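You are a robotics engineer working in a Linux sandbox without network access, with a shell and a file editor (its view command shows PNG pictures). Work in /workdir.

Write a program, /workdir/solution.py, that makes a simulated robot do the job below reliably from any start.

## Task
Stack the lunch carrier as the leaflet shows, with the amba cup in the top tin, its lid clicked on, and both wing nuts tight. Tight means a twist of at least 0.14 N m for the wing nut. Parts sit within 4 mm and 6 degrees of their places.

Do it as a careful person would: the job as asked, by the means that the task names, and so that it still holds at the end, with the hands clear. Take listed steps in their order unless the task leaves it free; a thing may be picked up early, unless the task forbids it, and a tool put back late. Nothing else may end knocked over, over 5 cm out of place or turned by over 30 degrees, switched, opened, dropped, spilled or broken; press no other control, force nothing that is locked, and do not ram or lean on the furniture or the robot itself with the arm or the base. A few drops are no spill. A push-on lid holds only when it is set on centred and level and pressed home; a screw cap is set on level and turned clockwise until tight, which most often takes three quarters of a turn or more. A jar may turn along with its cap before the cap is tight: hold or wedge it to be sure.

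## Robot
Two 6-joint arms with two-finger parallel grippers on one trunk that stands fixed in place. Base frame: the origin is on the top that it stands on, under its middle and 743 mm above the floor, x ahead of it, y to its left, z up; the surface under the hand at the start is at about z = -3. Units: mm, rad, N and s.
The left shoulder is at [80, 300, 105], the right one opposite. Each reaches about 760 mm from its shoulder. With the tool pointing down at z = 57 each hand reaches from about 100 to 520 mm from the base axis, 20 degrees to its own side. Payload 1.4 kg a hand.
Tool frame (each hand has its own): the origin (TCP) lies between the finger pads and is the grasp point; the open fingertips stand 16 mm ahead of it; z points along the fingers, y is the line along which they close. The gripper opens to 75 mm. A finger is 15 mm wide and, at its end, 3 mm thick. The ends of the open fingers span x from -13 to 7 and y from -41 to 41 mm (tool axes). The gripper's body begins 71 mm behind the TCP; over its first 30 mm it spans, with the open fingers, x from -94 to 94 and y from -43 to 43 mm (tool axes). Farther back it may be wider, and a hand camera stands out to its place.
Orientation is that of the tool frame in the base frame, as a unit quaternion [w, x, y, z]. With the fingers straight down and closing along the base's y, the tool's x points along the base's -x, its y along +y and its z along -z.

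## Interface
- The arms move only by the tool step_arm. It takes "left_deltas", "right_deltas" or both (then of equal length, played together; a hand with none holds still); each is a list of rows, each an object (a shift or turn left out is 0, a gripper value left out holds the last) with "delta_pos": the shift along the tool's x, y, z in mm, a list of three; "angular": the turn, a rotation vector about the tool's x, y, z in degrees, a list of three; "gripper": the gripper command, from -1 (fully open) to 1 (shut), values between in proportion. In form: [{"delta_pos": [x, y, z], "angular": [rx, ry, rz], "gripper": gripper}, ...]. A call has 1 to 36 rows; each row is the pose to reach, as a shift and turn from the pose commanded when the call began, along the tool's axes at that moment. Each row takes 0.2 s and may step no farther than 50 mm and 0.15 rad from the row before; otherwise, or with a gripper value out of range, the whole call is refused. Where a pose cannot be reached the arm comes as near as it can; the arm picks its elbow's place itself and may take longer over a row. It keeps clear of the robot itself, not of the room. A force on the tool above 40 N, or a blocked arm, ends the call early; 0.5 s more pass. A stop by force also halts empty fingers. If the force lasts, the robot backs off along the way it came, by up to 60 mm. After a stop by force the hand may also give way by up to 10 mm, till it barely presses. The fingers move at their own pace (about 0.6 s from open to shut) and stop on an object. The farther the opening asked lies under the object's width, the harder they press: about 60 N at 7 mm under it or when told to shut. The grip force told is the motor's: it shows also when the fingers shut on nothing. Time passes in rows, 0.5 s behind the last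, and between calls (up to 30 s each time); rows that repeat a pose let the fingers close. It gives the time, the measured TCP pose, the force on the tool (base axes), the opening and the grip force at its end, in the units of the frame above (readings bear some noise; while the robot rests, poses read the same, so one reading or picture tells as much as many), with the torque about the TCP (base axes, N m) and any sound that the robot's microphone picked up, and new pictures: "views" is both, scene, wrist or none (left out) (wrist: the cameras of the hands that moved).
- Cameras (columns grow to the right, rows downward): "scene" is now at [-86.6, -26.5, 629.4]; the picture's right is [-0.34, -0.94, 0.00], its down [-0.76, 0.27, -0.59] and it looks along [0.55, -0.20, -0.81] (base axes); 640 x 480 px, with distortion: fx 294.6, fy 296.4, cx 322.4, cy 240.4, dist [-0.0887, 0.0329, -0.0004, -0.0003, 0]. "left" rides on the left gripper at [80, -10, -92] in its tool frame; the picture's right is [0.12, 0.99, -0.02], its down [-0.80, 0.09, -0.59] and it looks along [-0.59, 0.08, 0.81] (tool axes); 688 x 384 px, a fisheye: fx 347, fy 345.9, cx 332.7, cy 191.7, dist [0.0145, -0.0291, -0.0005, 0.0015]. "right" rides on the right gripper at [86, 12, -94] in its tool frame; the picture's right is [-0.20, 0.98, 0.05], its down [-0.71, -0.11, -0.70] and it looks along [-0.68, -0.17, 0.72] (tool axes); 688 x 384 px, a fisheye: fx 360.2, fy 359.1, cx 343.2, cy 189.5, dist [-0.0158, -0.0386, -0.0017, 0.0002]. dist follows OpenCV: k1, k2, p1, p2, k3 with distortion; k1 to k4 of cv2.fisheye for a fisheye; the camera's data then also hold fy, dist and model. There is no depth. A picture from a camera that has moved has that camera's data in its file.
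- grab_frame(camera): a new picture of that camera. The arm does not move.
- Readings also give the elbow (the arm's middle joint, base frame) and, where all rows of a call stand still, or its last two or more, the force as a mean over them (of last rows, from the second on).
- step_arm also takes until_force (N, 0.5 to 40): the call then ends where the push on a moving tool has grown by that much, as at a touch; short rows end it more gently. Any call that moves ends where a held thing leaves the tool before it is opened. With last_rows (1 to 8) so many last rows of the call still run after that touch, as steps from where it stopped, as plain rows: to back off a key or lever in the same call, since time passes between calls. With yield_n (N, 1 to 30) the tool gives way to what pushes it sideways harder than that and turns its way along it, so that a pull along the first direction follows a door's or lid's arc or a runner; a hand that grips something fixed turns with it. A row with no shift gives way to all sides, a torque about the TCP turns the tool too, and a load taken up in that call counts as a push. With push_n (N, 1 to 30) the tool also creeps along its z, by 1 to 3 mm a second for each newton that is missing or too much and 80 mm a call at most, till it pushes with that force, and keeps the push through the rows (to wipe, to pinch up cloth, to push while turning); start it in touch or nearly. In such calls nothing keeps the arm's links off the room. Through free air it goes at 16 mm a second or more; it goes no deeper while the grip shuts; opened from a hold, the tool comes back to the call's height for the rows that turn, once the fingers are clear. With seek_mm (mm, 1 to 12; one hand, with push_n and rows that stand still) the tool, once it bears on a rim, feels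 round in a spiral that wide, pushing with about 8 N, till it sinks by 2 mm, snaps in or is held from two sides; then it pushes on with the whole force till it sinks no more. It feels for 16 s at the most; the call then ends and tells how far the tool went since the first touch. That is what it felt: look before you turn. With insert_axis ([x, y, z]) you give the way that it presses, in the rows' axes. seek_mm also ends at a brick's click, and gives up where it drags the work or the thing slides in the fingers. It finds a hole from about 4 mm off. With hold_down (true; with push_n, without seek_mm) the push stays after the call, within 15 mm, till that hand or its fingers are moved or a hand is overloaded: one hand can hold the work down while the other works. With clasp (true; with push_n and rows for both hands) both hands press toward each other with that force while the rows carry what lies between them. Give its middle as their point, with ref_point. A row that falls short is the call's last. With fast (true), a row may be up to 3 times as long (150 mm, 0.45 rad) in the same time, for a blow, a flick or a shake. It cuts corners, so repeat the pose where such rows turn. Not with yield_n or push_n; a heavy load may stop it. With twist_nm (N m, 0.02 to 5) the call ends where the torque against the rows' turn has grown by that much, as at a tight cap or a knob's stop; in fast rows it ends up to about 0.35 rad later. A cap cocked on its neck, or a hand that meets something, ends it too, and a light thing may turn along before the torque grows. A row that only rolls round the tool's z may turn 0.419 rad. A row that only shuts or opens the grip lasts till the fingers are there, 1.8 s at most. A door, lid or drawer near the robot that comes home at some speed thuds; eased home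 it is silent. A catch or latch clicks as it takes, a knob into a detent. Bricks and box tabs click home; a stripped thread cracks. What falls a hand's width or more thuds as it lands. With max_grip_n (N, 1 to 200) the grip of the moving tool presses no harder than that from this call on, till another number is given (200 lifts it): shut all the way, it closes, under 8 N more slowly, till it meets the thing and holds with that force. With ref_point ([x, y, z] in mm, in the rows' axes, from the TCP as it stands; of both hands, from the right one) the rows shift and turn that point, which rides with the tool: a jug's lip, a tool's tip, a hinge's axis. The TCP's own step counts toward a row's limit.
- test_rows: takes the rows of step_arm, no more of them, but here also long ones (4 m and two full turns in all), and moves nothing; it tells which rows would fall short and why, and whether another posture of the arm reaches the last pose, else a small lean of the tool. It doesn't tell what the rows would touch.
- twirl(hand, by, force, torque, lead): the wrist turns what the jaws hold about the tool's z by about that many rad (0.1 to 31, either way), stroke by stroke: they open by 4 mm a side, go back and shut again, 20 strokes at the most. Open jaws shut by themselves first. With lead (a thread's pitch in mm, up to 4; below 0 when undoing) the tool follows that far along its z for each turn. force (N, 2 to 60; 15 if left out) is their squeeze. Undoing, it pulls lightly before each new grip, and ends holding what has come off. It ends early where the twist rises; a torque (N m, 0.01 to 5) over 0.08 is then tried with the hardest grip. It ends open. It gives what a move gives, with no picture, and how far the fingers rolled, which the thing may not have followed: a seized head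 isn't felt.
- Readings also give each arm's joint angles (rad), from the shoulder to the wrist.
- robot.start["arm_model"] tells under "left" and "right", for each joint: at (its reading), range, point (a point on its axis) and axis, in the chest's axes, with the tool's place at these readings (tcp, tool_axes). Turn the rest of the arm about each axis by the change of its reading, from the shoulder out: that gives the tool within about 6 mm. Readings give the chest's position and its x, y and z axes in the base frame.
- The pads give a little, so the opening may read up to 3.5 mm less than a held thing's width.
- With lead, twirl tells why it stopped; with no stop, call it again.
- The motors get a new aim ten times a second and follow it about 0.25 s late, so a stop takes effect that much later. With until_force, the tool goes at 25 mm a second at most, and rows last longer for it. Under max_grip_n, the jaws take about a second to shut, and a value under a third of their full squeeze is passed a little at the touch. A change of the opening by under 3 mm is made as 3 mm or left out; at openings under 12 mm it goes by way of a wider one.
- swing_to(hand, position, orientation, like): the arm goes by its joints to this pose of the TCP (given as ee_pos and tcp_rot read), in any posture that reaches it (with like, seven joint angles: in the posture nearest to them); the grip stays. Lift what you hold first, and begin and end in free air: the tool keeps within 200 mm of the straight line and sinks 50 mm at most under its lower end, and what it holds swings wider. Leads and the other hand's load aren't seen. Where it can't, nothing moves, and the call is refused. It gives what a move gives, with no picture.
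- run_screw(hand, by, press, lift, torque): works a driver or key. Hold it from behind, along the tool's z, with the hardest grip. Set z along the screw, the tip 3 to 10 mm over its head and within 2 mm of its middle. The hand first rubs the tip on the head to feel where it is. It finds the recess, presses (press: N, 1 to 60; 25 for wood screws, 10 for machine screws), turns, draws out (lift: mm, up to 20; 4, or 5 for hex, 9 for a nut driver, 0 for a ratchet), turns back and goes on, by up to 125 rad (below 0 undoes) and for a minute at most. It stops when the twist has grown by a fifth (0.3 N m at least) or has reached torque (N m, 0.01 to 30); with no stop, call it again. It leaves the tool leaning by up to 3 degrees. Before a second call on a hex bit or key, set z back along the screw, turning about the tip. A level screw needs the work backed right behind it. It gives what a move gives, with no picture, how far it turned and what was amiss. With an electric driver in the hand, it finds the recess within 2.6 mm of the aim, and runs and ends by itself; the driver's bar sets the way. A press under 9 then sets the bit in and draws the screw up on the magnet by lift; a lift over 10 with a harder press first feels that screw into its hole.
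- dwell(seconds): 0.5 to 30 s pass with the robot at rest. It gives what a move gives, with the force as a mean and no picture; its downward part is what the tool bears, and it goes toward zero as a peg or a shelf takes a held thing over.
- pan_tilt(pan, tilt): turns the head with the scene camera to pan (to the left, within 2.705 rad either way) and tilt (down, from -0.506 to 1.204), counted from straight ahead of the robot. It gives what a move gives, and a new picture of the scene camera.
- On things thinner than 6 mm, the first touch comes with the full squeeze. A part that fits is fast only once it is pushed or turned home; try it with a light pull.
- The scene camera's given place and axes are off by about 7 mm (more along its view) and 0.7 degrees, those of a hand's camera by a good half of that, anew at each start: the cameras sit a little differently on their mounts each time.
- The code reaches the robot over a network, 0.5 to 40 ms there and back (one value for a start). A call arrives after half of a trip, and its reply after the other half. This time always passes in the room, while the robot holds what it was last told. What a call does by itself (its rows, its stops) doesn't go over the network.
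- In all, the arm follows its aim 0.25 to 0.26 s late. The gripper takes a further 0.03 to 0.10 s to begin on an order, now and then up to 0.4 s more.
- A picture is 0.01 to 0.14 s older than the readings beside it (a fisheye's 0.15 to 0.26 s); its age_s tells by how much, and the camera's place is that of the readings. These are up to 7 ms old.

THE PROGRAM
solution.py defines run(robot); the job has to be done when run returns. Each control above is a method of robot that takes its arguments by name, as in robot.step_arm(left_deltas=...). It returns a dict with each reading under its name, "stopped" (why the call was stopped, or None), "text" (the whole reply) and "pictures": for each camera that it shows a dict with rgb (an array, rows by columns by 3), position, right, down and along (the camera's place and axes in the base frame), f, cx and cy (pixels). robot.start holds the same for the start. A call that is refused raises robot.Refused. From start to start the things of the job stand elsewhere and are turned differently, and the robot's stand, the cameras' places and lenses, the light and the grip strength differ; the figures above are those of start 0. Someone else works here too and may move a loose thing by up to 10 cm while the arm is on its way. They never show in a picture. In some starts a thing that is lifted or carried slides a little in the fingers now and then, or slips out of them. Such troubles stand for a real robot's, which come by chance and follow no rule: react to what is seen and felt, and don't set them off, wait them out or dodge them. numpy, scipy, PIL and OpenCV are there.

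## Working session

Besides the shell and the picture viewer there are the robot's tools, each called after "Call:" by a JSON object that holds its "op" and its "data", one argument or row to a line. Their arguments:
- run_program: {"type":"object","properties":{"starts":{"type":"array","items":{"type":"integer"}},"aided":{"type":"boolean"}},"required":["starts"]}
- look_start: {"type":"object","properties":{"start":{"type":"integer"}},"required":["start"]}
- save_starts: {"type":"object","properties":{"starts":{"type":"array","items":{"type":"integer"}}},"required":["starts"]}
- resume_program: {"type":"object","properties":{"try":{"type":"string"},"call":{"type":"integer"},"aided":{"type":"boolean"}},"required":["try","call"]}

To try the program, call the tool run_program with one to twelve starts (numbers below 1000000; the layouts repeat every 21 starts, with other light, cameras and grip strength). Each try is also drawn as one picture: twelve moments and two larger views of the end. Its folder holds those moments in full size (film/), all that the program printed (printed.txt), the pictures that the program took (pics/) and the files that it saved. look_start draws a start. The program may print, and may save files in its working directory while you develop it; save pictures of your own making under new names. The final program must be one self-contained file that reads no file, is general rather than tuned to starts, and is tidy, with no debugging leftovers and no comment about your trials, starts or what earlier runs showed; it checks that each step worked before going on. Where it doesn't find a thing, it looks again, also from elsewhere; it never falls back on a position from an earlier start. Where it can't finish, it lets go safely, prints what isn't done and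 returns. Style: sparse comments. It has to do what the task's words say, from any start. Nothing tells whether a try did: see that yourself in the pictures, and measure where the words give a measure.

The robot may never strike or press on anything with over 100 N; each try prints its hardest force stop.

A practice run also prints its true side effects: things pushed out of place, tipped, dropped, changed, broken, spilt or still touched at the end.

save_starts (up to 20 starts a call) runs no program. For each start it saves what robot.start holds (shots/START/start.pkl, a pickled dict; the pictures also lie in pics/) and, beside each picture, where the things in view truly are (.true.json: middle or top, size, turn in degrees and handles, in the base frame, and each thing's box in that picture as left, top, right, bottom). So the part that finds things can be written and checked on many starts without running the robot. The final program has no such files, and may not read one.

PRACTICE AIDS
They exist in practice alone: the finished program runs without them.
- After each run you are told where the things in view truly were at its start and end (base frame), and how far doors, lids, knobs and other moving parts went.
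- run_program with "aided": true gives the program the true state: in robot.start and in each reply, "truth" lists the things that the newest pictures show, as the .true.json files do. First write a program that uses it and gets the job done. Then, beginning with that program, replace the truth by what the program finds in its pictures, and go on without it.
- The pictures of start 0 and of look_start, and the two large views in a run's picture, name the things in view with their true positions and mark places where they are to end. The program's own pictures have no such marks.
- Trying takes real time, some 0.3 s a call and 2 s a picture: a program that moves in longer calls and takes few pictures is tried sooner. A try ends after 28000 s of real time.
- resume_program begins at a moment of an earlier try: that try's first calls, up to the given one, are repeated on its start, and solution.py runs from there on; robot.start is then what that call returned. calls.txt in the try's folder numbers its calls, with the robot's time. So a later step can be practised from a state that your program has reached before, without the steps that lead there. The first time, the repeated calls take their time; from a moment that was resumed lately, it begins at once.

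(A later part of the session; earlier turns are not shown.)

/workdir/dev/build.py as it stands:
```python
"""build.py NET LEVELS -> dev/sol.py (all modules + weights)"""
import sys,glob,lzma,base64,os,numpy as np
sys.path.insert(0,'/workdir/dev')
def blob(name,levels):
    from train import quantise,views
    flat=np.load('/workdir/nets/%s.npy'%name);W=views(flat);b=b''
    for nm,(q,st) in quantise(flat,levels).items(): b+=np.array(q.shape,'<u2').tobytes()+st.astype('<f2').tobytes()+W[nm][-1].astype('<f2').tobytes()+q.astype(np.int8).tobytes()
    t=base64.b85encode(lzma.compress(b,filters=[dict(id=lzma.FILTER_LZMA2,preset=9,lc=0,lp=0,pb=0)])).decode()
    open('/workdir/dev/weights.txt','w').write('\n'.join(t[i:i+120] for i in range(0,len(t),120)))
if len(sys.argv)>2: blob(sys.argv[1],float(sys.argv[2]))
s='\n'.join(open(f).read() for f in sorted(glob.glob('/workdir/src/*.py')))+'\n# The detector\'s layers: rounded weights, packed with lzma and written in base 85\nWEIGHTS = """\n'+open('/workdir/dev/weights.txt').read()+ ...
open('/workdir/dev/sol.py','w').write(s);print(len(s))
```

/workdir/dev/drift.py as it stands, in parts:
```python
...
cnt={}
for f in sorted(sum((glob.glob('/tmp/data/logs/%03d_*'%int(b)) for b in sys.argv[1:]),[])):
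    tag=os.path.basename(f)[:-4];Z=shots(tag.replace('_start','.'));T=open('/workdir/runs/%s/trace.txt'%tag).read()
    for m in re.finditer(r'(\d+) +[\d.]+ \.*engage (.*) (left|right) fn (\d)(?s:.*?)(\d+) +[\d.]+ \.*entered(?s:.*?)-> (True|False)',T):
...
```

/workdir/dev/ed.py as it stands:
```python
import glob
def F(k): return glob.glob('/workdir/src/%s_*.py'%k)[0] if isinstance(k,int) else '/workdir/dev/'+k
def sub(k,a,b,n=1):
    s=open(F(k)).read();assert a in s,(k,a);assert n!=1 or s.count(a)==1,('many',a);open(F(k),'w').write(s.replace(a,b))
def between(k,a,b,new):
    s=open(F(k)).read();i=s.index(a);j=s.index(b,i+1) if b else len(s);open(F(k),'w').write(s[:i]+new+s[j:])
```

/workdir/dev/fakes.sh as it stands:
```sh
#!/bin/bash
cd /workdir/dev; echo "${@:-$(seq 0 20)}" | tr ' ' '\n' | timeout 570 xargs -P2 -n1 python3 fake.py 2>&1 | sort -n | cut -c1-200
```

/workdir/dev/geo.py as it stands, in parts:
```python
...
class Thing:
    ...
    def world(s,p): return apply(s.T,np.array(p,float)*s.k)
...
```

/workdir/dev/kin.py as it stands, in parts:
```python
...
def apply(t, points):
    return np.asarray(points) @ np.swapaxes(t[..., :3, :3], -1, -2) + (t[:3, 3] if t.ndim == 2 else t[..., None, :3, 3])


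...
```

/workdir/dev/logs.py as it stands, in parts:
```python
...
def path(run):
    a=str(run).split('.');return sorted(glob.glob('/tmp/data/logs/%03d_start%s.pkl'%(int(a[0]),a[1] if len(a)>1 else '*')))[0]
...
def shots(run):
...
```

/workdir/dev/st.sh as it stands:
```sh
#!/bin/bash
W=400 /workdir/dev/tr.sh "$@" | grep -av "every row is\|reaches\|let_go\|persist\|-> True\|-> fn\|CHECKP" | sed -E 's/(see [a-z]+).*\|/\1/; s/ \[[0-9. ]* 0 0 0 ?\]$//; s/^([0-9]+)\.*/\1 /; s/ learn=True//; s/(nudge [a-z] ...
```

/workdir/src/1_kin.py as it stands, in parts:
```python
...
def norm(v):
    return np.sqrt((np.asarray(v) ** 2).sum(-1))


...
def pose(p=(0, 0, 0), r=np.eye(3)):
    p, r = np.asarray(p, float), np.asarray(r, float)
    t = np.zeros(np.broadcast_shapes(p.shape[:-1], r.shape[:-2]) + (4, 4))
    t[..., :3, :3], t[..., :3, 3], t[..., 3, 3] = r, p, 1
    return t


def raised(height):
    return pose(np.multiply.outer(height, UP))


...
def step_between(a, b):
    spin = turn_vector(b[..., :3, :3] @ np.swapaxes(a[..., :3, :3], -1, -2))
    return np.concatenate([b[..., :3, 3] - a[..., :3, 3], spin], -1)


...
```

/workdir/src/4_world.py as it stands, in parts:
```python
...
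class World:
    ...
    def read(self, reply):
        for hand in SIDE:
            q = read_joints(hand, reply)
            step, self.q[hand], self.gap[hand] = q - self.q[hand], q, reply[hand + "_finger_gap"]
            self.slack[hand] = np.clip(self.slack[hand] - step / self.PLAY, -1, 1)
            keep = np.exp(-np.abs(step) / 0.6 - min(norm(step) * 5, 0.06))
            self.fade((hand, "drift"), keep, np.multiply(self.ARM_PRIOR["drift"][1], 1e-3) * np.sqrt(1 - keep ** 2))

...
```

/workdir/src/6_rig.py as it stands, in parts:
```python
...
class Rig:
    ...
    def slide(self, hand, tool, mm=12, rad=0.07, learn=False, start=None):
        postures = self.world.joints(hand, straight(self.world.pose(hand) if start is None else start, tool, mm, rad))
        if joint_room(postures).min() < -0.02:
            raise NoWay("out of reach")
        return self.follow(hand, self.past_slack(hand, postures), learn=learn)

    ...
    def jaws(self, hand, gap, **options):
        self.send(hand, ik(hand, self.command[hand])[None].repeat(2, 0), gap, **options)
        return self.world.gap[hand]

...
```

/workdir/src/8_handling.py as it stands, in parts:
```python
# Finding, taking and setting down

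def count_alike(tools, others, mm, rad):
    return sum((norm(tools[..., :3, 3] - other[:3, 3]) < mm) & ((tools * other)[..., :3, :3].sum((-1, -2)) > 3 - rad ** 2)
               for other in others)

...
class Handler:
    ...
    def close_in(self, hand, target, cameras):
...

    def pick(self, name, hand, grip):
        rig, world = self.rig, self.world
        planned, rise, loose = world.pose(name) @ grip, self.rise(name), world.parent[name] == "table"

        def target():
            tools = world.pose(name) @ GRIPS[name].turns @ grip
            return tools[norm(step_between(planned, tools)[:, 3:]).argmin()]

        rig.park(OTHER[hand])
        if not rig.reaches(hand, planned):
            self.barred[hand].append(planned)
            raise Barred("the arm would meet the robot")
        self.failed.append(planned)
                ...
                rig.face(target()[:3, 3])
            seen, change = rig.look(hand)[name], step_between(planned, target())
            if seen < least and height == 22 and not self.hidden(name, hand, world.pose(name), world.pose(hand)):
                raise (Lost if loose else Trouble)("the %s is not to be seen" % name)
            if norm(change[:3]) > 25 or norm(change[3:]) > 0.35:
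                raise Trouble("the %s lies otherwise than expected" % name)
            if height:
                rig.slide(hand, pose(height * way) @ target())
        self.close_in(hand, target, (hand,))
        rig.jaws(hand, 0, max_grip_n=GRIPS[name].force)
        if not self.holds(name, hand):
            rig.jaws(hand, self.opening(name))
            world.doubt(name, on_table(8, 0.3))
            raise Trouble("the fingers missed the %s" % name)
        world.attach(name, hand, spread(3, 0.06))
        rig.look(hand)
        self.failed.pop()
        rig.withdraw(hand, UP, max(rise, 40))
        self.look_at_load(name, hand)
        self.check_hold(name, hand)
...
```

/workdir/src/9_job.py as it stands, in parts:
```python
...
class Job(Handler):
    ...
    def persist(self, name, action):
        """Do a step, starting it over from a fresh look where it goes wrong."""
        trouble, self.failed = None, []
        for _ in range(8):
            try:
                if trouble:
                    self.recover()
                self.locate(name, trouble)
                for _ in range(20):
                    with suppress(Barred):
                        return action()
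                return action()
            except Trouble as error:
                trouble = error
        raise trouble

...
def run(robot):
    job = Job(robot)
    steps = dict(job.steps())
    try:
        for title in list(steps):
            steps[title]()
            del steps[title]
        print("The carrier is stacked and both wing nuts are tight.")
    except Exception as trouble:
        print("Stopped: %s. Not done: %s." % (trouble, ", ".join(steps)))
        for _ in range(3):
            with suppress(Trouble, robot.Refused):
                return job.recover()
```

View /workdir/m1.png

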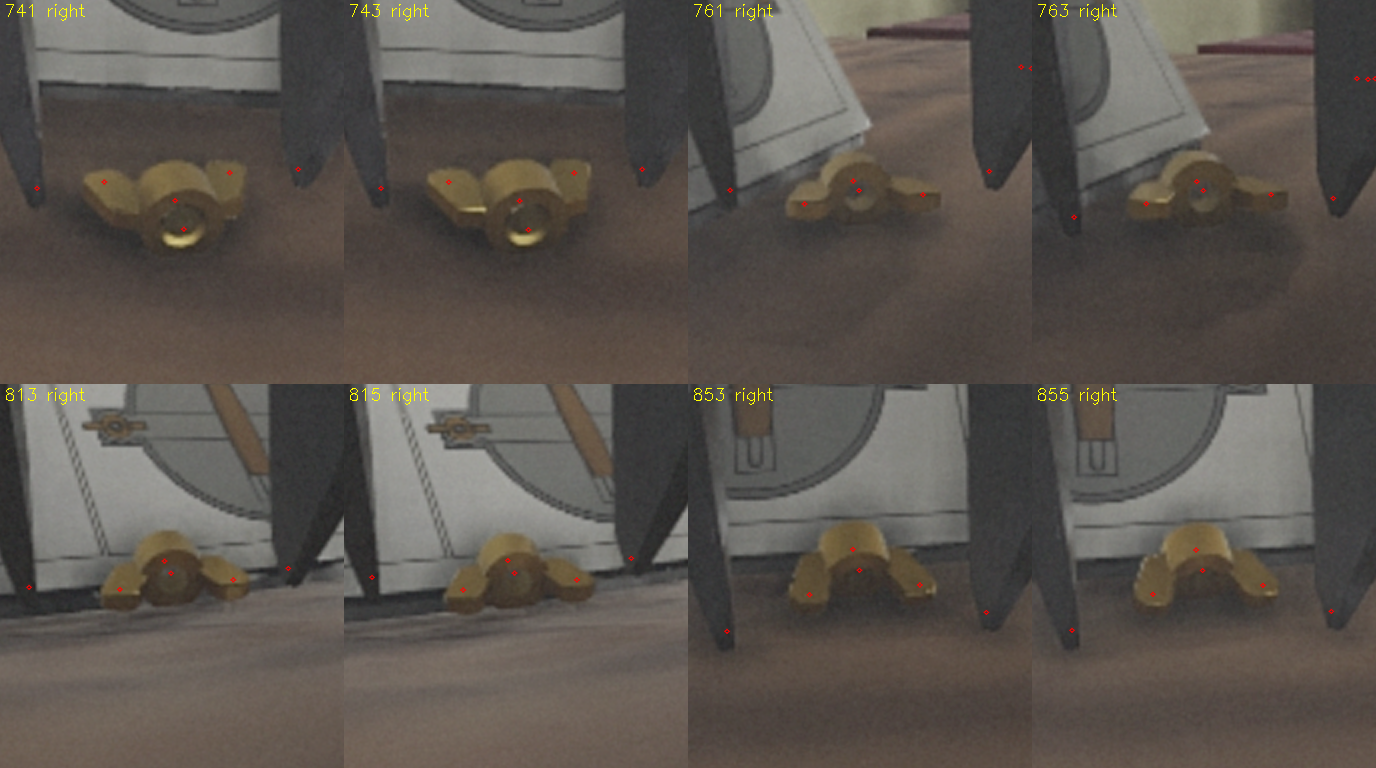

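```bash
cd /workdir/dev; cat > picks.py <<'EOF'
"""picks.py BATCH.. : at each closing on a loose nut: where its wing is believed in the tool frame"""
from logs import *
import re
np.set_printoptions(precision=1,suppress=True,floatmode='fixed');o=[]
for f in sorted(sum((glob.glob('/tmp/data/logs/%03d_*'%int(b)) for b in sys.argv[1:]),[])):
    tag=os.path.basename(f)[:-4];T=open('/workdir/runs/%s/trace.txt'%tag).read();Z=None
    for m in re.finditer(r'pick ((?:second )?nut) (left|right)(?:(?!TROUBLE)(?s:.))*?(\d+) +[\d.]+ \.*jaws \w+ 0 max_grip_n=40(?s:.*?)-> ([-\d.]+)',T):
        Z=Z or shots(tag.replace('_start','.'));name,hand,n=m[1],m[2],int(m[3]);s=[s for s in Z if s['n']<=n and s['cam']==hand][-1];sc=s['scale'];H=s['poses'][hand];P=s['poses'][name]
        w=apply(inv(H)@P,WING_Z*sc*UP);t=min((t for t in s['truth'] if t['name']=='wing nut'),key=lambda t:norm(t['centre']-P[:3,3]),default=None)
        low=apply(H,np.array([(x,y,16) for x in(-6.5,7) for y in(-23,23)]))[:,2].min()-s['table'];a=[x for x in Z if x['n']>n+2 and x['cam']==hand][0];w2=apply(inv(a['poses'][hand])@a['poses'].get(name,np.eye(4)),WING_Z*sc*UP)
        o.append((-H[2,2],'%s@%d dip%.2f xz%+.1f w%s wz%.1f low%.1f tilt%d/%s gap%s%s'%(tag[9:],n,-H[2,2],H[2,0],w,apply(P,WING_Z*sc*UP)[2]-s['table'],low,np.degrees(np.arccos(P[2,2])),t and t['tilt'],m[4],' MISS' if float(m[4])<8 else ' after%s'%w2[::2])))
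for _,l in sorted(o): print(l)
EOF
python3 picks.py 38 39 40 | sed 's/\[ */[/g; s/  */ /g'
```

```text
241@1016 dip0.33 xz-0.9 w[1.2 -1.5 11.5] wz205.0 low197.5 tilt5/11 gap29.1 after[1.0 10.9]
255@816 dip0.58 xz-0.8 w[-1.7 -4.5 25.2] wz3.7 low1.5 tilt112/118 gap0 MISS
257@618 dip0.74 xz-0.7 w[-0.6 0.2 13.0] wz6.5 low-1.1 tilt89/90 gap29.6 after[3.9 10.3]
215@628 dip0.76 xz-0.7 w[-0.7 -0.9 13.8] wz5.6 low-1.2 tilt88/90 gap29.5 after[1.4 12.2]
228@887 dip0.76 xz-0.6 w[4.0 2.9 14.5] wz4.9 low1.2 tilt87/90 gap31.2 after[2.3 10.2]
228@733 dip0.77 xz-0.6 w[-5.0 -1.0 17.8] wz3.9 low-2.7 tilt111/118 gap0 MISS
217@228 dip0.78 xz-0.6 w[1.1 -0.3 11.9] wz7.2 low-0.1 tilt86/90 gap30.1 after[1.3 11.9]
254@603 dip0.78 xz+0.6 w[0.5 1.4 16.0] wz5.8 low1.3 tilt91/90 gap28.2 after[-1.3 16.6]
262@972 dip0.79 xz+0.6 w[-1.7 -2.8 12.9] wz6.5 low0.9 tilt90/90 gap29.2 after[-1.9 14.3]
255@763 dip0.79 xz-0.6 w[1.3 0.0 12.3] wz8.1 low1.3 tilt89/90 gap0 MISS
270@1092 dip0.79 xz-0.6 w[0.9 -6.8 14.3] wz7.0 low1.0 tilt93/90 gap13.3 after[3.0 15.6]
258@709 dip0.80 xz-0.6 w[-4.9 -7.0 19.3] wz5.3 low0.1 tilt107/118 gap0 MISS
212@630 dip0.80 xz+0.6 w[-0.3 1.7 14.8] wz5.7 low0.1 tilt88/90 gap28.1 after[-0.8 16.0]
258@763 dip0.80 xz-0.6 w[0.8 1.6 12.4] wz8.4 low1.8 tilt83/90 gap28.5 after[0.6 12.3]
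217@771 dip0.80 xz+0.6 w[-1.6 -1.0 12.8] wz7.1 low1.0 tilt87/90 gap30.1 after[-1.5 14.4]
270@652 dip0.81 xz-0.6 w[0.4 3.4 14.1] wz5.4 low-1.4 tilt87/90 gap9.4 after[-0.1 16.5]
224@644 dip0.83 xz+0.6 w[-1.6 0.5 12.4] wz8.0 low2.0 tilt79/90 gap29 after[-2.6 14.2]
259@1121 dip0.84 xz-0.5 w[0.2 1.4 13.1] wz6.3 low-0.3 tilt85/90 gap30 after[3.9 10.7]
241@615 dip0.84 xz+0.5 w[-2.4 -3.6 14.9] wz6.1 low1.5 tilt94/90 gap28.3 after[-2.1 17.0]
258@735 dip0.84 xz-0.5 w[-5.6 -0.8 16.8] wz6.6 low-0.1 tilt100/90 gap28.8 after[-18.6 64.8]
255@856 dip0.84 xz-0.5 w[-12.5 -3.5 22.9] wz2.9 low-1.7 tilt109/118 gap0 MISS
239@425 dip0.85 xz-0.5 w[1.0 -0.4 13.4] wz14.5 low5.6 tilt83/90 gap30 after[1.8 11.9]
217@849 dip0.88 xz+0.5 w[0.9 -1.6 14.8] wz6.5 low1.1 tilt91/90 gap29.9 after[-2.1 15.4]
258@794 dip0.88 xz+0.5 w[-0.8 -0.9 18.9] wz2.7 low2.1 tilt108/118 gap28.8 after[-1.2 19.8]
248@905 dip0.88 xz-0.5 w[1.1 -0.1 11.9] wz8.3 low1.0 tilt90/90 gap29.2 after[0.4 12.9]
240@634 dip0.90 xz-0.4 w[0.8 -3.7 12.2] wz5.3 low-1.8 tilt91/90 gap29.4 after[0.6 12.5]
255@882 dip0.90 xz-0.4 w[0.7 1.9 14.1] wz3.1 low-1.6 tilt111/118 gap29.6 after[0.1 14.8]
255@912 dip0.91 xz+0.4 w[1.0 0.1 15.4] wz2.0 low-1.9 tilt105/118 gap29.6 after[-1.5 19.0]
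269@1207 dip0.91 xz-0.4 w[-0.6 -0.3 11.7] wz9.7 low2.3 tilt88/90 gap29.1 after[-5.8 14.3]
248@866 dip0.91 xz-0.4 w[1.6 0.2 12.9] wz7.3 low1.4 tilt87/90 gap29.2 after[-2.7 14.2]
232@862 dip0.91 xz-0.4 w[-0.3 1.6 13.0] wz7.3 low1.4 tilt88/90 gap29 after[-1.7 14.2]
267@1090 dip0.91 xz-0.4 w[-0.9 0.1 12.1] wz7.5 low0.5 tilt83/90 gap30.2 after[-3.3 13.1]
258@879 dip0.91 xz+0.3 w[-1.0 8.8 13.2] wz8.1 low-0.1 tilt93/0 gap28.8 after[10.0 47.8]
228@699 dip0.92 xz+0.4 w[-3.1 -0.2 14.6] wz3.3 low-0.0 tilt109/118 gap31.2 after[-3.3 17.4]
270@682 dip0.92 xz+0.4 w[0.8 -1.9 13.8] wz5.2 low0.2 tilt91/90 gap31.1 after[-0.6 15.9]
255@744 dip0.92 xz-0.4 w[2.8 1.2 12.4] wz8.7 low3.6 tilt83/90 gap0 MISS
240@608 dip0.92 xz-0.4 w[-4.6 -3.2 17.4] wz4.5 low0.0 tilt97/90 gap6.6 MISS
216@695 dip0.93 xz-0.4 w[1.6 1.2 12.3] wz6.5 low0.4 tilt90/90 gap28.7 after[1.6 11.6]
240@780 dip0.93 xz+0.4 w[0.5 0.3 15.6] wz3.0 low-0.2 tilt107/118 gap29 after[0.9 16.3]
228@669 dip0.93 xz-0.4 w[3.1 -5.8 12.4] wz4.4 low-1.7 tilt93/90 gap13.7 after[1.0 12.6]
241@706 dip0.93 xz+0.3 w[2.1 0.5 12.2] wz17.4 low8.1 tilt92/90 gap6.7 MISS
241@1316 dip0.94 xz+0.4 w[5.6 1.5 16.3] wz6.0 low1.9 tilt91/90 gap29 after[4.2 17.3]
250@632 dip0.94 xz+0.3 w[-0.5 -0.1 12.6] wz7.5 low2.2 tilt99/90 gap29.8 after[-0.6 12.8]
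258@645 dip0.94 xz+0.3 w[-0.4 -3.0 15.9] wz6.3 low3.5 tilt93/90 gap27.9 after[0.9 16.6]
241@734 dip0.94 xz-0.2 w[-1.9 1.7 15.6] wz7.4 low-1.0 tilt75/90 gap25.9 after[-0.1 12.4]
266@616 dip0.95 xz-0.3 w[0.8 0.9 13.3] wz8.9 low3.6 tilt82/90 gap28.9 after[0.9 13.8]
258@679 dip0.95 xz+0.2 w[-3.9 1.2 18.6] wz7.6 low3.1 tilt103/0 gap15.9 after[-1.6 16.8]
254@1109 dip0.95 xz+0.3 w[0.1 -1.9 14.7] wz1.7 low-1.7 tilt104/118 gap27.9 after[-2.1 17.7]
252@601 dip0.95 xz+0.3 w[-0.6 -0.1 13.8] wz5.1 low0.1 tilt91/90 gap28.6 after[-0.8 14.8]
234@730 dip0.96 xz+0.3 w[-0.6 -2.6 14.0] wz4.1 low0.4 tilt85/90 gap29.6 after[-0.8 15.4]
228@917 dip0.96 xz+0.3 w[-3.0 -2.1 13.0] wz6.1 low1.4 tilt82/90 gap31.2 after[-3.6 16.4]
252@1148 dip0.96 xz+0.3 w[0.3 -0.1 13.9] wz6.2 low1.9 tilt90/90 gap28.6 after[-0.1 14.3]
258@1427 dip0.96 xz-0.3 w[-0.5 -0.7 13.3] wz7.3 low2.4 tilt84/90 gap28.8 after[-0.8 70.0]
258@1455 dip0.96 xz-0.3 w[0.7 0.1 12.5] wz7.4 low2.2 tilt85/90 gap28.8 after[0.1 12.5]
247@644 dip0.96 xz+0.3 w[2.1 -1.7 14.7] wz4.0 low0.3 tilt98/90 gap28.8 after[2.4 15.8]
243@716 dip0.97 xz+0.3 w[0.8 1.2 13.0] wz8.3 low3.0 tilt89/90 gap28.2 after[0.7 14.4]
235@628 dip0.97 xz+0.2 w[1.0 0.2 13.6] wz6.7 low2.3 tilt88/90 gap29.4 after[0.7 15.1]
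255@700 dip0.98 xz-0.2 w[-1.4 0.8 12.1] wz7.9 low1.7 tilt88/90 gap29.6 after[-5.0 12.8]
248@688 dip0.98 xz+0.2 w[0.1 0.5 12.6] wz6.5 low1.7 tilt92/90 gap29.2 after[-0.7 13.5]
232@661 dip0.98 xz+0.2 w[-0.9 0.3 13.1] wz6.5 low2.0 tilt91/90 gap29 after[0.3 13.3]
272@574 dip0.98 xz+0.2 w[0.0 -0.2 13.7] wz6.1 low2.2 tilt92/90 gap28.6 after[-0.3 13.7]
266@1046 dip0.98 xz+0.2 w[0.1 1.5 13.2] wz6.9 low1.9 tilt90/90 gap28.9 after[-0.1 14.2]
259@578 dip0.98 xz-0.2 w[1.6 0.2 13.1] wz7.2 low3.0 tilt86/90 gap30 after[1.0 13.3]
243@627 dip0.98 xz+0.2 w[0.5 -0.8 14.2] wz6.8 low1.7 tilt94/90 gap28.2 after[2.2 13.1]
212@729 dip0.98 xz+0.2 w[-3.2 -0.4 13.2] wz5.8 low0.9 tilt93/90 gap28.1 after[-4.4 16.2]
230@843 dip0.98 xz+0.2 w[2.1 -1.3 15.5] wz3.9 low1.8 tilt97/90 gap28.6 after[1.4 15.6]
257@1109 dip0.98 xz+0.2 w[-0.9 -0.4 13.0] wz6.4 low2.4 tilt90/90 gap29.6 after[-2.3 16.6]
267@537 dip0.99 xz+0.2 w[-0.1 -1.2 13.5] wz5.5 low1.7 tilt94/90 gap30.2 after[0.1 14.3]
240@750 dip0.99 xz+0.0 w[0.5 -4.6 13.9] wz4.6 low-0.4 tilt99/90 gap14.2 after[-1.3 11.1]
254@1077 dip0.99 xz+0.2 w[-0.4 0.7 12.5] wz5.4 low0.6 tilt99/90 gap28.2 after[-3.8 16.5]
250@721 dip0.99 xz+0.1 w[0.6 -0.8 14.2] wz6.1 low2.4 tilt93/90 gap29.8 after[1.0 14.8]
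242@698 dip0.99 xz+0.1 w[0.8 -0.1 12.1] wz5.9 low0.8 tilt93/90 gap29.6 after[0.7 12.6]
269@746 dip0.99 xz+0.1 w[3.9 -1.6 13.8] wz4.0 low-0.3 tilt88/90 gap29.1 after[0.3 15.1]
215@745 dip0.99 xz+0.1 w[1.8 0.3 12.5] wz7.4 low2.7 tilt93/90 gap29.5 after[0.8 12.8]
224@419 dip0.99 xz+0.1 w[0.2 4.8 12.4] wz14.1 low8.1 tilt96/90 gap15.8 after[-0.2 10.8]
242@606 dip0.99 xz+0.1 w[0.4 1.2 11.5] wz6.8 low1.0 tilt92/90 gap29.6 after[1.4 11.6]
272@1045 dip0.99 xz+0.1 w[2.4 1.8 14.1] wz5.2 low1.7 tilt97/90 gap28.6 after[1.1 12.6]
257@641 dip0.99 xz+0.1 w[0.6 0.0 11.5] wz7.4 low1.0 tilt92/90 gap29.5 after[-0.7 14.5]
230@632 dip0.99 xz+0.1 w[0.7 -0.3 13.5] wz6.3 low2.8 tilt93/90 gap28.6 after[-0.0 14.3]
259@47 dip0.99 xz+0.1 w[0.2 -0.4 13.0] wz6.4 low2.5 tilt92/90 gap30 after[0.4 13.4]
270@1119 dip0.99 xz+0.1 w[-0.7 0.1 12.9] wz6.8 low2.7 tilt90/90 gap31.1 after[-0.8 13.7]
241@767 dip1.00 xz-0.1 w[2.0 0.2 12.5] wz8.8 low4.7 tilt87/90 gap29.4 after[-2.1 14.3]
247@779 dip1.00 xz-0.1 w[0.1 0.6 13.4] wz5.7 low1.0 tilt83/90 gap28.8 after[0.3 13.5]
250@433 dip1.00 xz-0.1 w[-3.5 3.1 11.5] wz15.6 low9.8 tilt86/90 gap10.4 after[1.6 12.0]
262@567 dip1.00 xz+0.1 w[-0.5 0.4 12.8] wz7.7 low3.4 tilt89/90 gap29.2 after[-0.9 14.1]
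244@641 dip1.00 xz-0.0 w[0.2 0.1 12.7] wz8.9 low3.7 tilt84/90 gap29.6 after[-0.7 14.9]
217@879 dip1.00 xz+0.1 w[-0.2 1.6 12.7] wz5.8 low1.7 tilt89/90 gap30.1 after[0.2 12.6]
216@616 dip1.00 xz+0.1 w[-0.0 1.0 12.8] wz4.9 low0.6 tilt94/90 gap28.7 after[0.9 12.3]
224@742 dip1.00 xz+0.1 w[0.4 0.4 11.8] wz6.5 low1.4 tilt89/90 gap29 after[-0.0 11.9]
239@751 dip1.00 xz-0.1 w[0.5 0.3 13.4] wz7.1 low4.0 tilt89/90 gap30.2 after[-1.5 14.7]
266@401 dip1.00 xz-0.0 w[-0.8 0.3 13.5] wz14.8 low10.9 tilt87/90 gap28.9 after[0.7 11.2]
235@820 dip1.00 xz-0.0 w[-1.3 -0.9 12.9] wz7.6 low3.1 tilt85/90 gap29.4 after[-0.4 13.9]
228@789 dip1.00 xz+0.1 w[1.4 -1.2 11.3] wz7.1 low1.8 tilt88/90 gap31.2 after[-2.2 13.1]
267@1117 dip1.00 xz+0.0 w[0.7 0.0 12.7] wz7.7 low3.4 tilt88/90 gap30.2 after[0.9 13.0]
239@774 dip1.00 xz+0.1 w[-0.0 -0.2 11.4] wz6.7 low1.6 tilt89/90 gap30.2 after[-0.6 12.6]
214@703 dip1.00 xz-0.0 w[0.8 2.3 12.0] wz7.9 low2.9 tilt83/90 gap29.3 after[-2.7 14.0]
217@112 dip1.00 xz+0.0 w[1.1 -0.5 12.9] wz6.7 low3.2 tilt88/90 gap29.9 after[1.2 12.6]
224@719 dip1.00 xz+0.0 w[-1.5 -0.9 12.3] wz7.1 low2.7 tilt90/90 gap29 after[-3.7 13.7]
216@92 dip1.00 xz-0.0 w[-0.2 1.2 12.3] wz8.0 low3.7 tilt84/90 gap28.7 after[-1.3 13.0]
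259@1144 dip1.00 xz+0.0 w[0.8 -0.5 11.3] wz8.8 low3.4 tilt88/90 gap30 after[0.3 13.8]
240@659 dip1.00 xz+0.0 w[1.0 -0.9 11.7] wz7.5 low2.7 tilt87/90 gap29.4 after[0.9 13.1]
269@720 dip1.00 xz+0.0 w[0.5 -0.3 13.1] wz8.2 low4.3 tilt82/90 gap0 MISS
234@758 dip1.00 xz+0.0 w[0.4 -0.0 11.1] wz6.0 low0.5 tilt88/90 gap29.6 after[0.5 11.3]
258@45 dip1.00 xz-0.0 w[-0.1 0.1 13.2] wz7.3 low4.1 tilt83/90 gap28.8 after[-1.1 13.9]
244@739 dip1.00 xz+0.0 w[0.6 -0.2 13.5] wz6.8 low3.8 tilt93/90 gap29.6 after[1.2 14.3]
258@615 dip1.00 xz-0.0 w[-0.7 0.4 14.1] wz3.5 low1.1 tilt92/90 gap28.8 after[0.6 12.7]
212@759 dip1.00 xz+0.0 w[1.0 -4.1 12.1] wz6.0 low1.8 tilt86/90 gap28.1 after[-1.2 14.7]
228@759 dip1.00 xz-0.0 w[-3.8 0.3 13.3] wz3.4 low0.1 tilt110/118 gap31.2 after[-5.8 16.1]
215@653 dip1.00 xz+0.0 w[-0.1 -0.1 12.8] wz7.8 low4.3 tilt87/90 gap29.5 after[-0.3 13.3]
239@671 dip1.00 xz-0.0 w[-0.7 0.5 11.4] wz5.8 low0.9 tilt85/90 gap30.2 after[-0.9 11.3]
214@614 dip1.00 xz-0.0 w[-1.0 -0.2 11.6] wz7.3 low2.6 tilt85/90 gap29.3 after[0.9 10.9]
232@637 dip1.00 xz+0.0 w[0.5 -0.7 12.2] wz7.8 low3.7 tilt85/90 gap29 after[-0.8 12.8]
```

```bash
cd /workdir/dev; python3 - <<'EOF'
from ed import *
sub(8,'''        def target():
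            tools = world.pose(name) @ GRIPS[name].turns @ grip
            return tools[norm(step_between(planned, tools)[:, 3:]).argmin()]
''','''        flat = name in NUTS and world.pose(name)[2, 3] < world.table + 11

        def target():
            tools = world.pose(name) @ GRIPS[name].turns @ grip
            tool = tools[norm(step_between(planned, tools)[:, 3:]).argmin()]
            return self.skimming(tool) if flat else tool
''')
sub(8,'''world.parent[name] == "table"

        flat =''','''world.parent[name] == "table"
        flat =''')
sub(8,'''        self.close_in(hand, target, (hand,))
        rig.jaws(hand, 0, max_grip_n=GRIPS''','''        self.close_in(hand, target, (hand,))
        if flat:
            rig.slide(hand, raised(-SKIM) @ target(), 2)
        rig.jaws(hand, 0, max_grip_n=GRIPS''')
sub(8,'''    def pick(self, name, hand, grip):''','''    def skimming(self, tool):
        """The tool pose with its fingertips just clear of the table, on which they would stick."""
        return raised(self.world.table + SKIM - apply(tool, ((-7, 0, 16), (7, 0, 16)))[:, 2].min()) @ tool

    def pick(self, name, hand, grip):''')
sub(8,'''# Finding, taking and setting down
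''','''# Finding, taking and setting down

SKIM = 5.5

''')
sub(9,'''        for _ in range(8):
            try:
                if trouble:''','''        for _ in range(14):
            try:
                if trouble:''')
EOF
python3 build.py; grep -n -A3 "^def apply" ../src/1_kin.py; ./st.sh 40.258 653 712 | sed 's/frame\[[^]]*\]//g' | tr ';' '\n' | grep -v 'gaze\|go_and\|see scene\|watch\|nudge\|slide' | tr '\n' ';' | sed 's/  */ /g' | cut -c1-1800;  F=nut python3 view.py 040.258 4 mzc 666 670 679 683 866 870 879 883
```

```text
415840
66:def apply(t, points):
67-    shift = t[:3, 3] if t.ndim == 2 else t[..., None, :3, 3]
68-    return np.asarray(points) @ np.swapaxes(t[..., :3, :3], -1, -2) + shift
69-
653 TROUBLE stopped in row 12 (right hand): the held thing L the tool; the commanded pose ;653 recover;653 jaws R 41.9;654 -> 41.4;654 withdraw R [0 0 1];655 travel R T[250 -480 230]/137 rest=1;656 sweep;660 locate nut stopped in row 12 (right hand): the held;660 face [441.9 -162.5 -2.9];661 confirm nut;661 lies_there nut;661 inspect [441.9 -162.4 -2.9] 200 sights=();661 travel R T[407 -169 62]/177 75;663 see R nut[0.8 2.3 -2 18.8] ;663 stack nut;663 take nut {};663 stage nut {};663 free_places nut (300,-81.8) 2000;663 -> A(1415, 4, 4);663 shift nut A(80, 4, 4) A(80,);663 pick nut R T[0 12 14]/-90;664 travel R T[453 -173 54]/178 45.9;666 see R nut[0.9 1.3 -2.1 18.2] ;668 see R nut[0.9 1 -2.6 16.1] ;670 see R nut[0.6 1.4 -1.7 16.2] ;670 close_in R fn (right);672 see R nut[0.3 1.4 -1.1 15.9] ;674 see R nut[-0.5 1.7 -0.4 15.7] ;676 see R nut[-0.6 1.6 0 15.5] ;678 see R nut[-0.8 1.8 0.4 15.9] ;679 jaws R 0 max_grip_n=40;680 -> 15.9;681 see R nut[-3 4.9 -3.6 42.8] ;681 withdraw R [0 0 1] 40;683 see R nut[-3.1 5.7 -2.9 40.3] ;683 best_turn nut R T[440 -168 -3]/2 A(2, 4, 4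) (0,25);683 -> T[0 0 0]/0;683 lower nut R T[440 -168 -3]/2;683 travel R T[443 -180 39]/95;685 JUMP nut ;685 see R nut[-3.4 0.7 -0.1 -0.5] ;685 TROUBLE out of reach;685 withdraw R [-0 -0 -1] 13;687 see R nut[-2.2 1.2 -1.8 9 ] ;687 TROUBLE out of reach;687 withdraw R [-0 -0 -1] 13;689 see R nut[-1.5 1.1 -1.2 6 ] ;689 leave nut R;689 release nut R table;690 jaws R 41.9;691 -> 41.4;691 withdraw R [0 0 1];693 see R nut[-0.5 3.5 2 5.2] ;693 pick nut R T[0 12 19]/-90;694 travel R T[404 -198 48]/-138 45.9;696 see R nut[-3.1 2.7 1.5 2.8] ;698 see R nut[-3.2 1.4 1.4 1.5] ;700 see R nut[-3.4 0.5 1.5 1.4] ;700 close_in R fn (right);702 see R nut[-3.7 0.1 1.5 1.3] ;704 see R nut[-4.1 -0.1 1.6 0.8] ;706 see R nut[-4.1 -0.
```

View /workdir/m1.png

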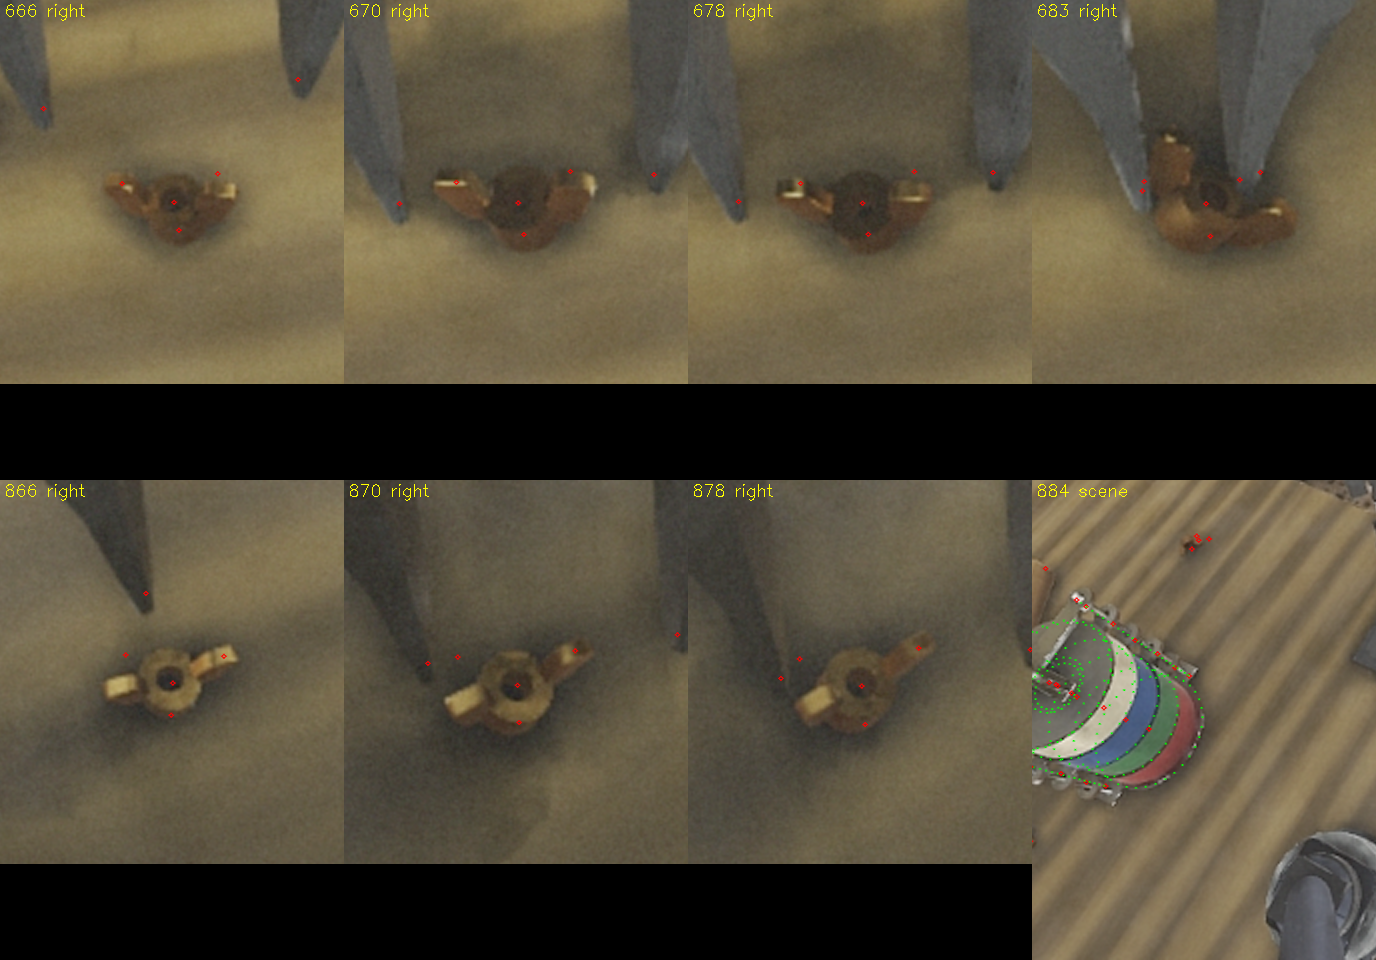

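```bash
cd /workdir/dev; ./fakes.sh 8 2>&1 | cut -c1-200; touch /tmp/data/QUICK; echo 1700 > /tmp/data/LIMIT; cat ../solution.py; pgrep -fc '[j]anitor.sh'; cat troubles.sh
```

```text
8  894 picks 2 [314.  20.] 89 cpu83 
import sys
sys.path.insert(0,'/workdir/dev')
from e8 import run
1
#!/bin/bash
for d in /workdir/runs/$(printf %03d $1)_start*; do echo -n "${d##*start}: "; grep -a TROUBLE $d/trace.txt | sed -E 's/^ *([0-9]+) +[0-9.]+ \.*TROUBLE/\1/; s/stopped in row [0-9]+ \([a-z ]+\): //; s/; the commanded.*//; s/ the / /g; s/lies? otherwise than expected/moved/' | cut -c1-50 | head -${2:-8} | tr '\n' ';'; echo; done
```

```bash
cd /workdir; ls /tmp/data | grep -v -E '^(real|syn)$' | head -30; cat solution.py | head -40; tail -3 train_f.log; ps aux | grep -E 'janitor|train' | grep -v grep | head; df -h /tmp /workdir | head; cat /tmp/data/LIMIT
```

```text
LIMIT
QUICK
backup
ckpt
det
fake
held
label38.log
label39.log
logs
mem.log
phases.pkl
probe.pkl
src_ctx5
import sys
sys.path.insert(0,'/workdir/dev')
from e8 import run
0.26 step 9603 heat 0.556 curve 0.291 pt 2.06 cv 0.84
0.30 step 11100 heat 0.557 curve 0.291 pt 2.06 cv 0.83
0.34 step 12597 heat 0.556 curve 0.288 pt 2.06 cv 0.83
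agent     9345  0.0  0.1   5408  4204 ?        S    06:35   0:00 /bin/bash ./janitor.sh
Filesystem      Size  Used Avail Use% Mounted on
/dev/vda        252G   21G   61G  26% /
/dev/vda        252G   21G   61G  26% /
1700
```

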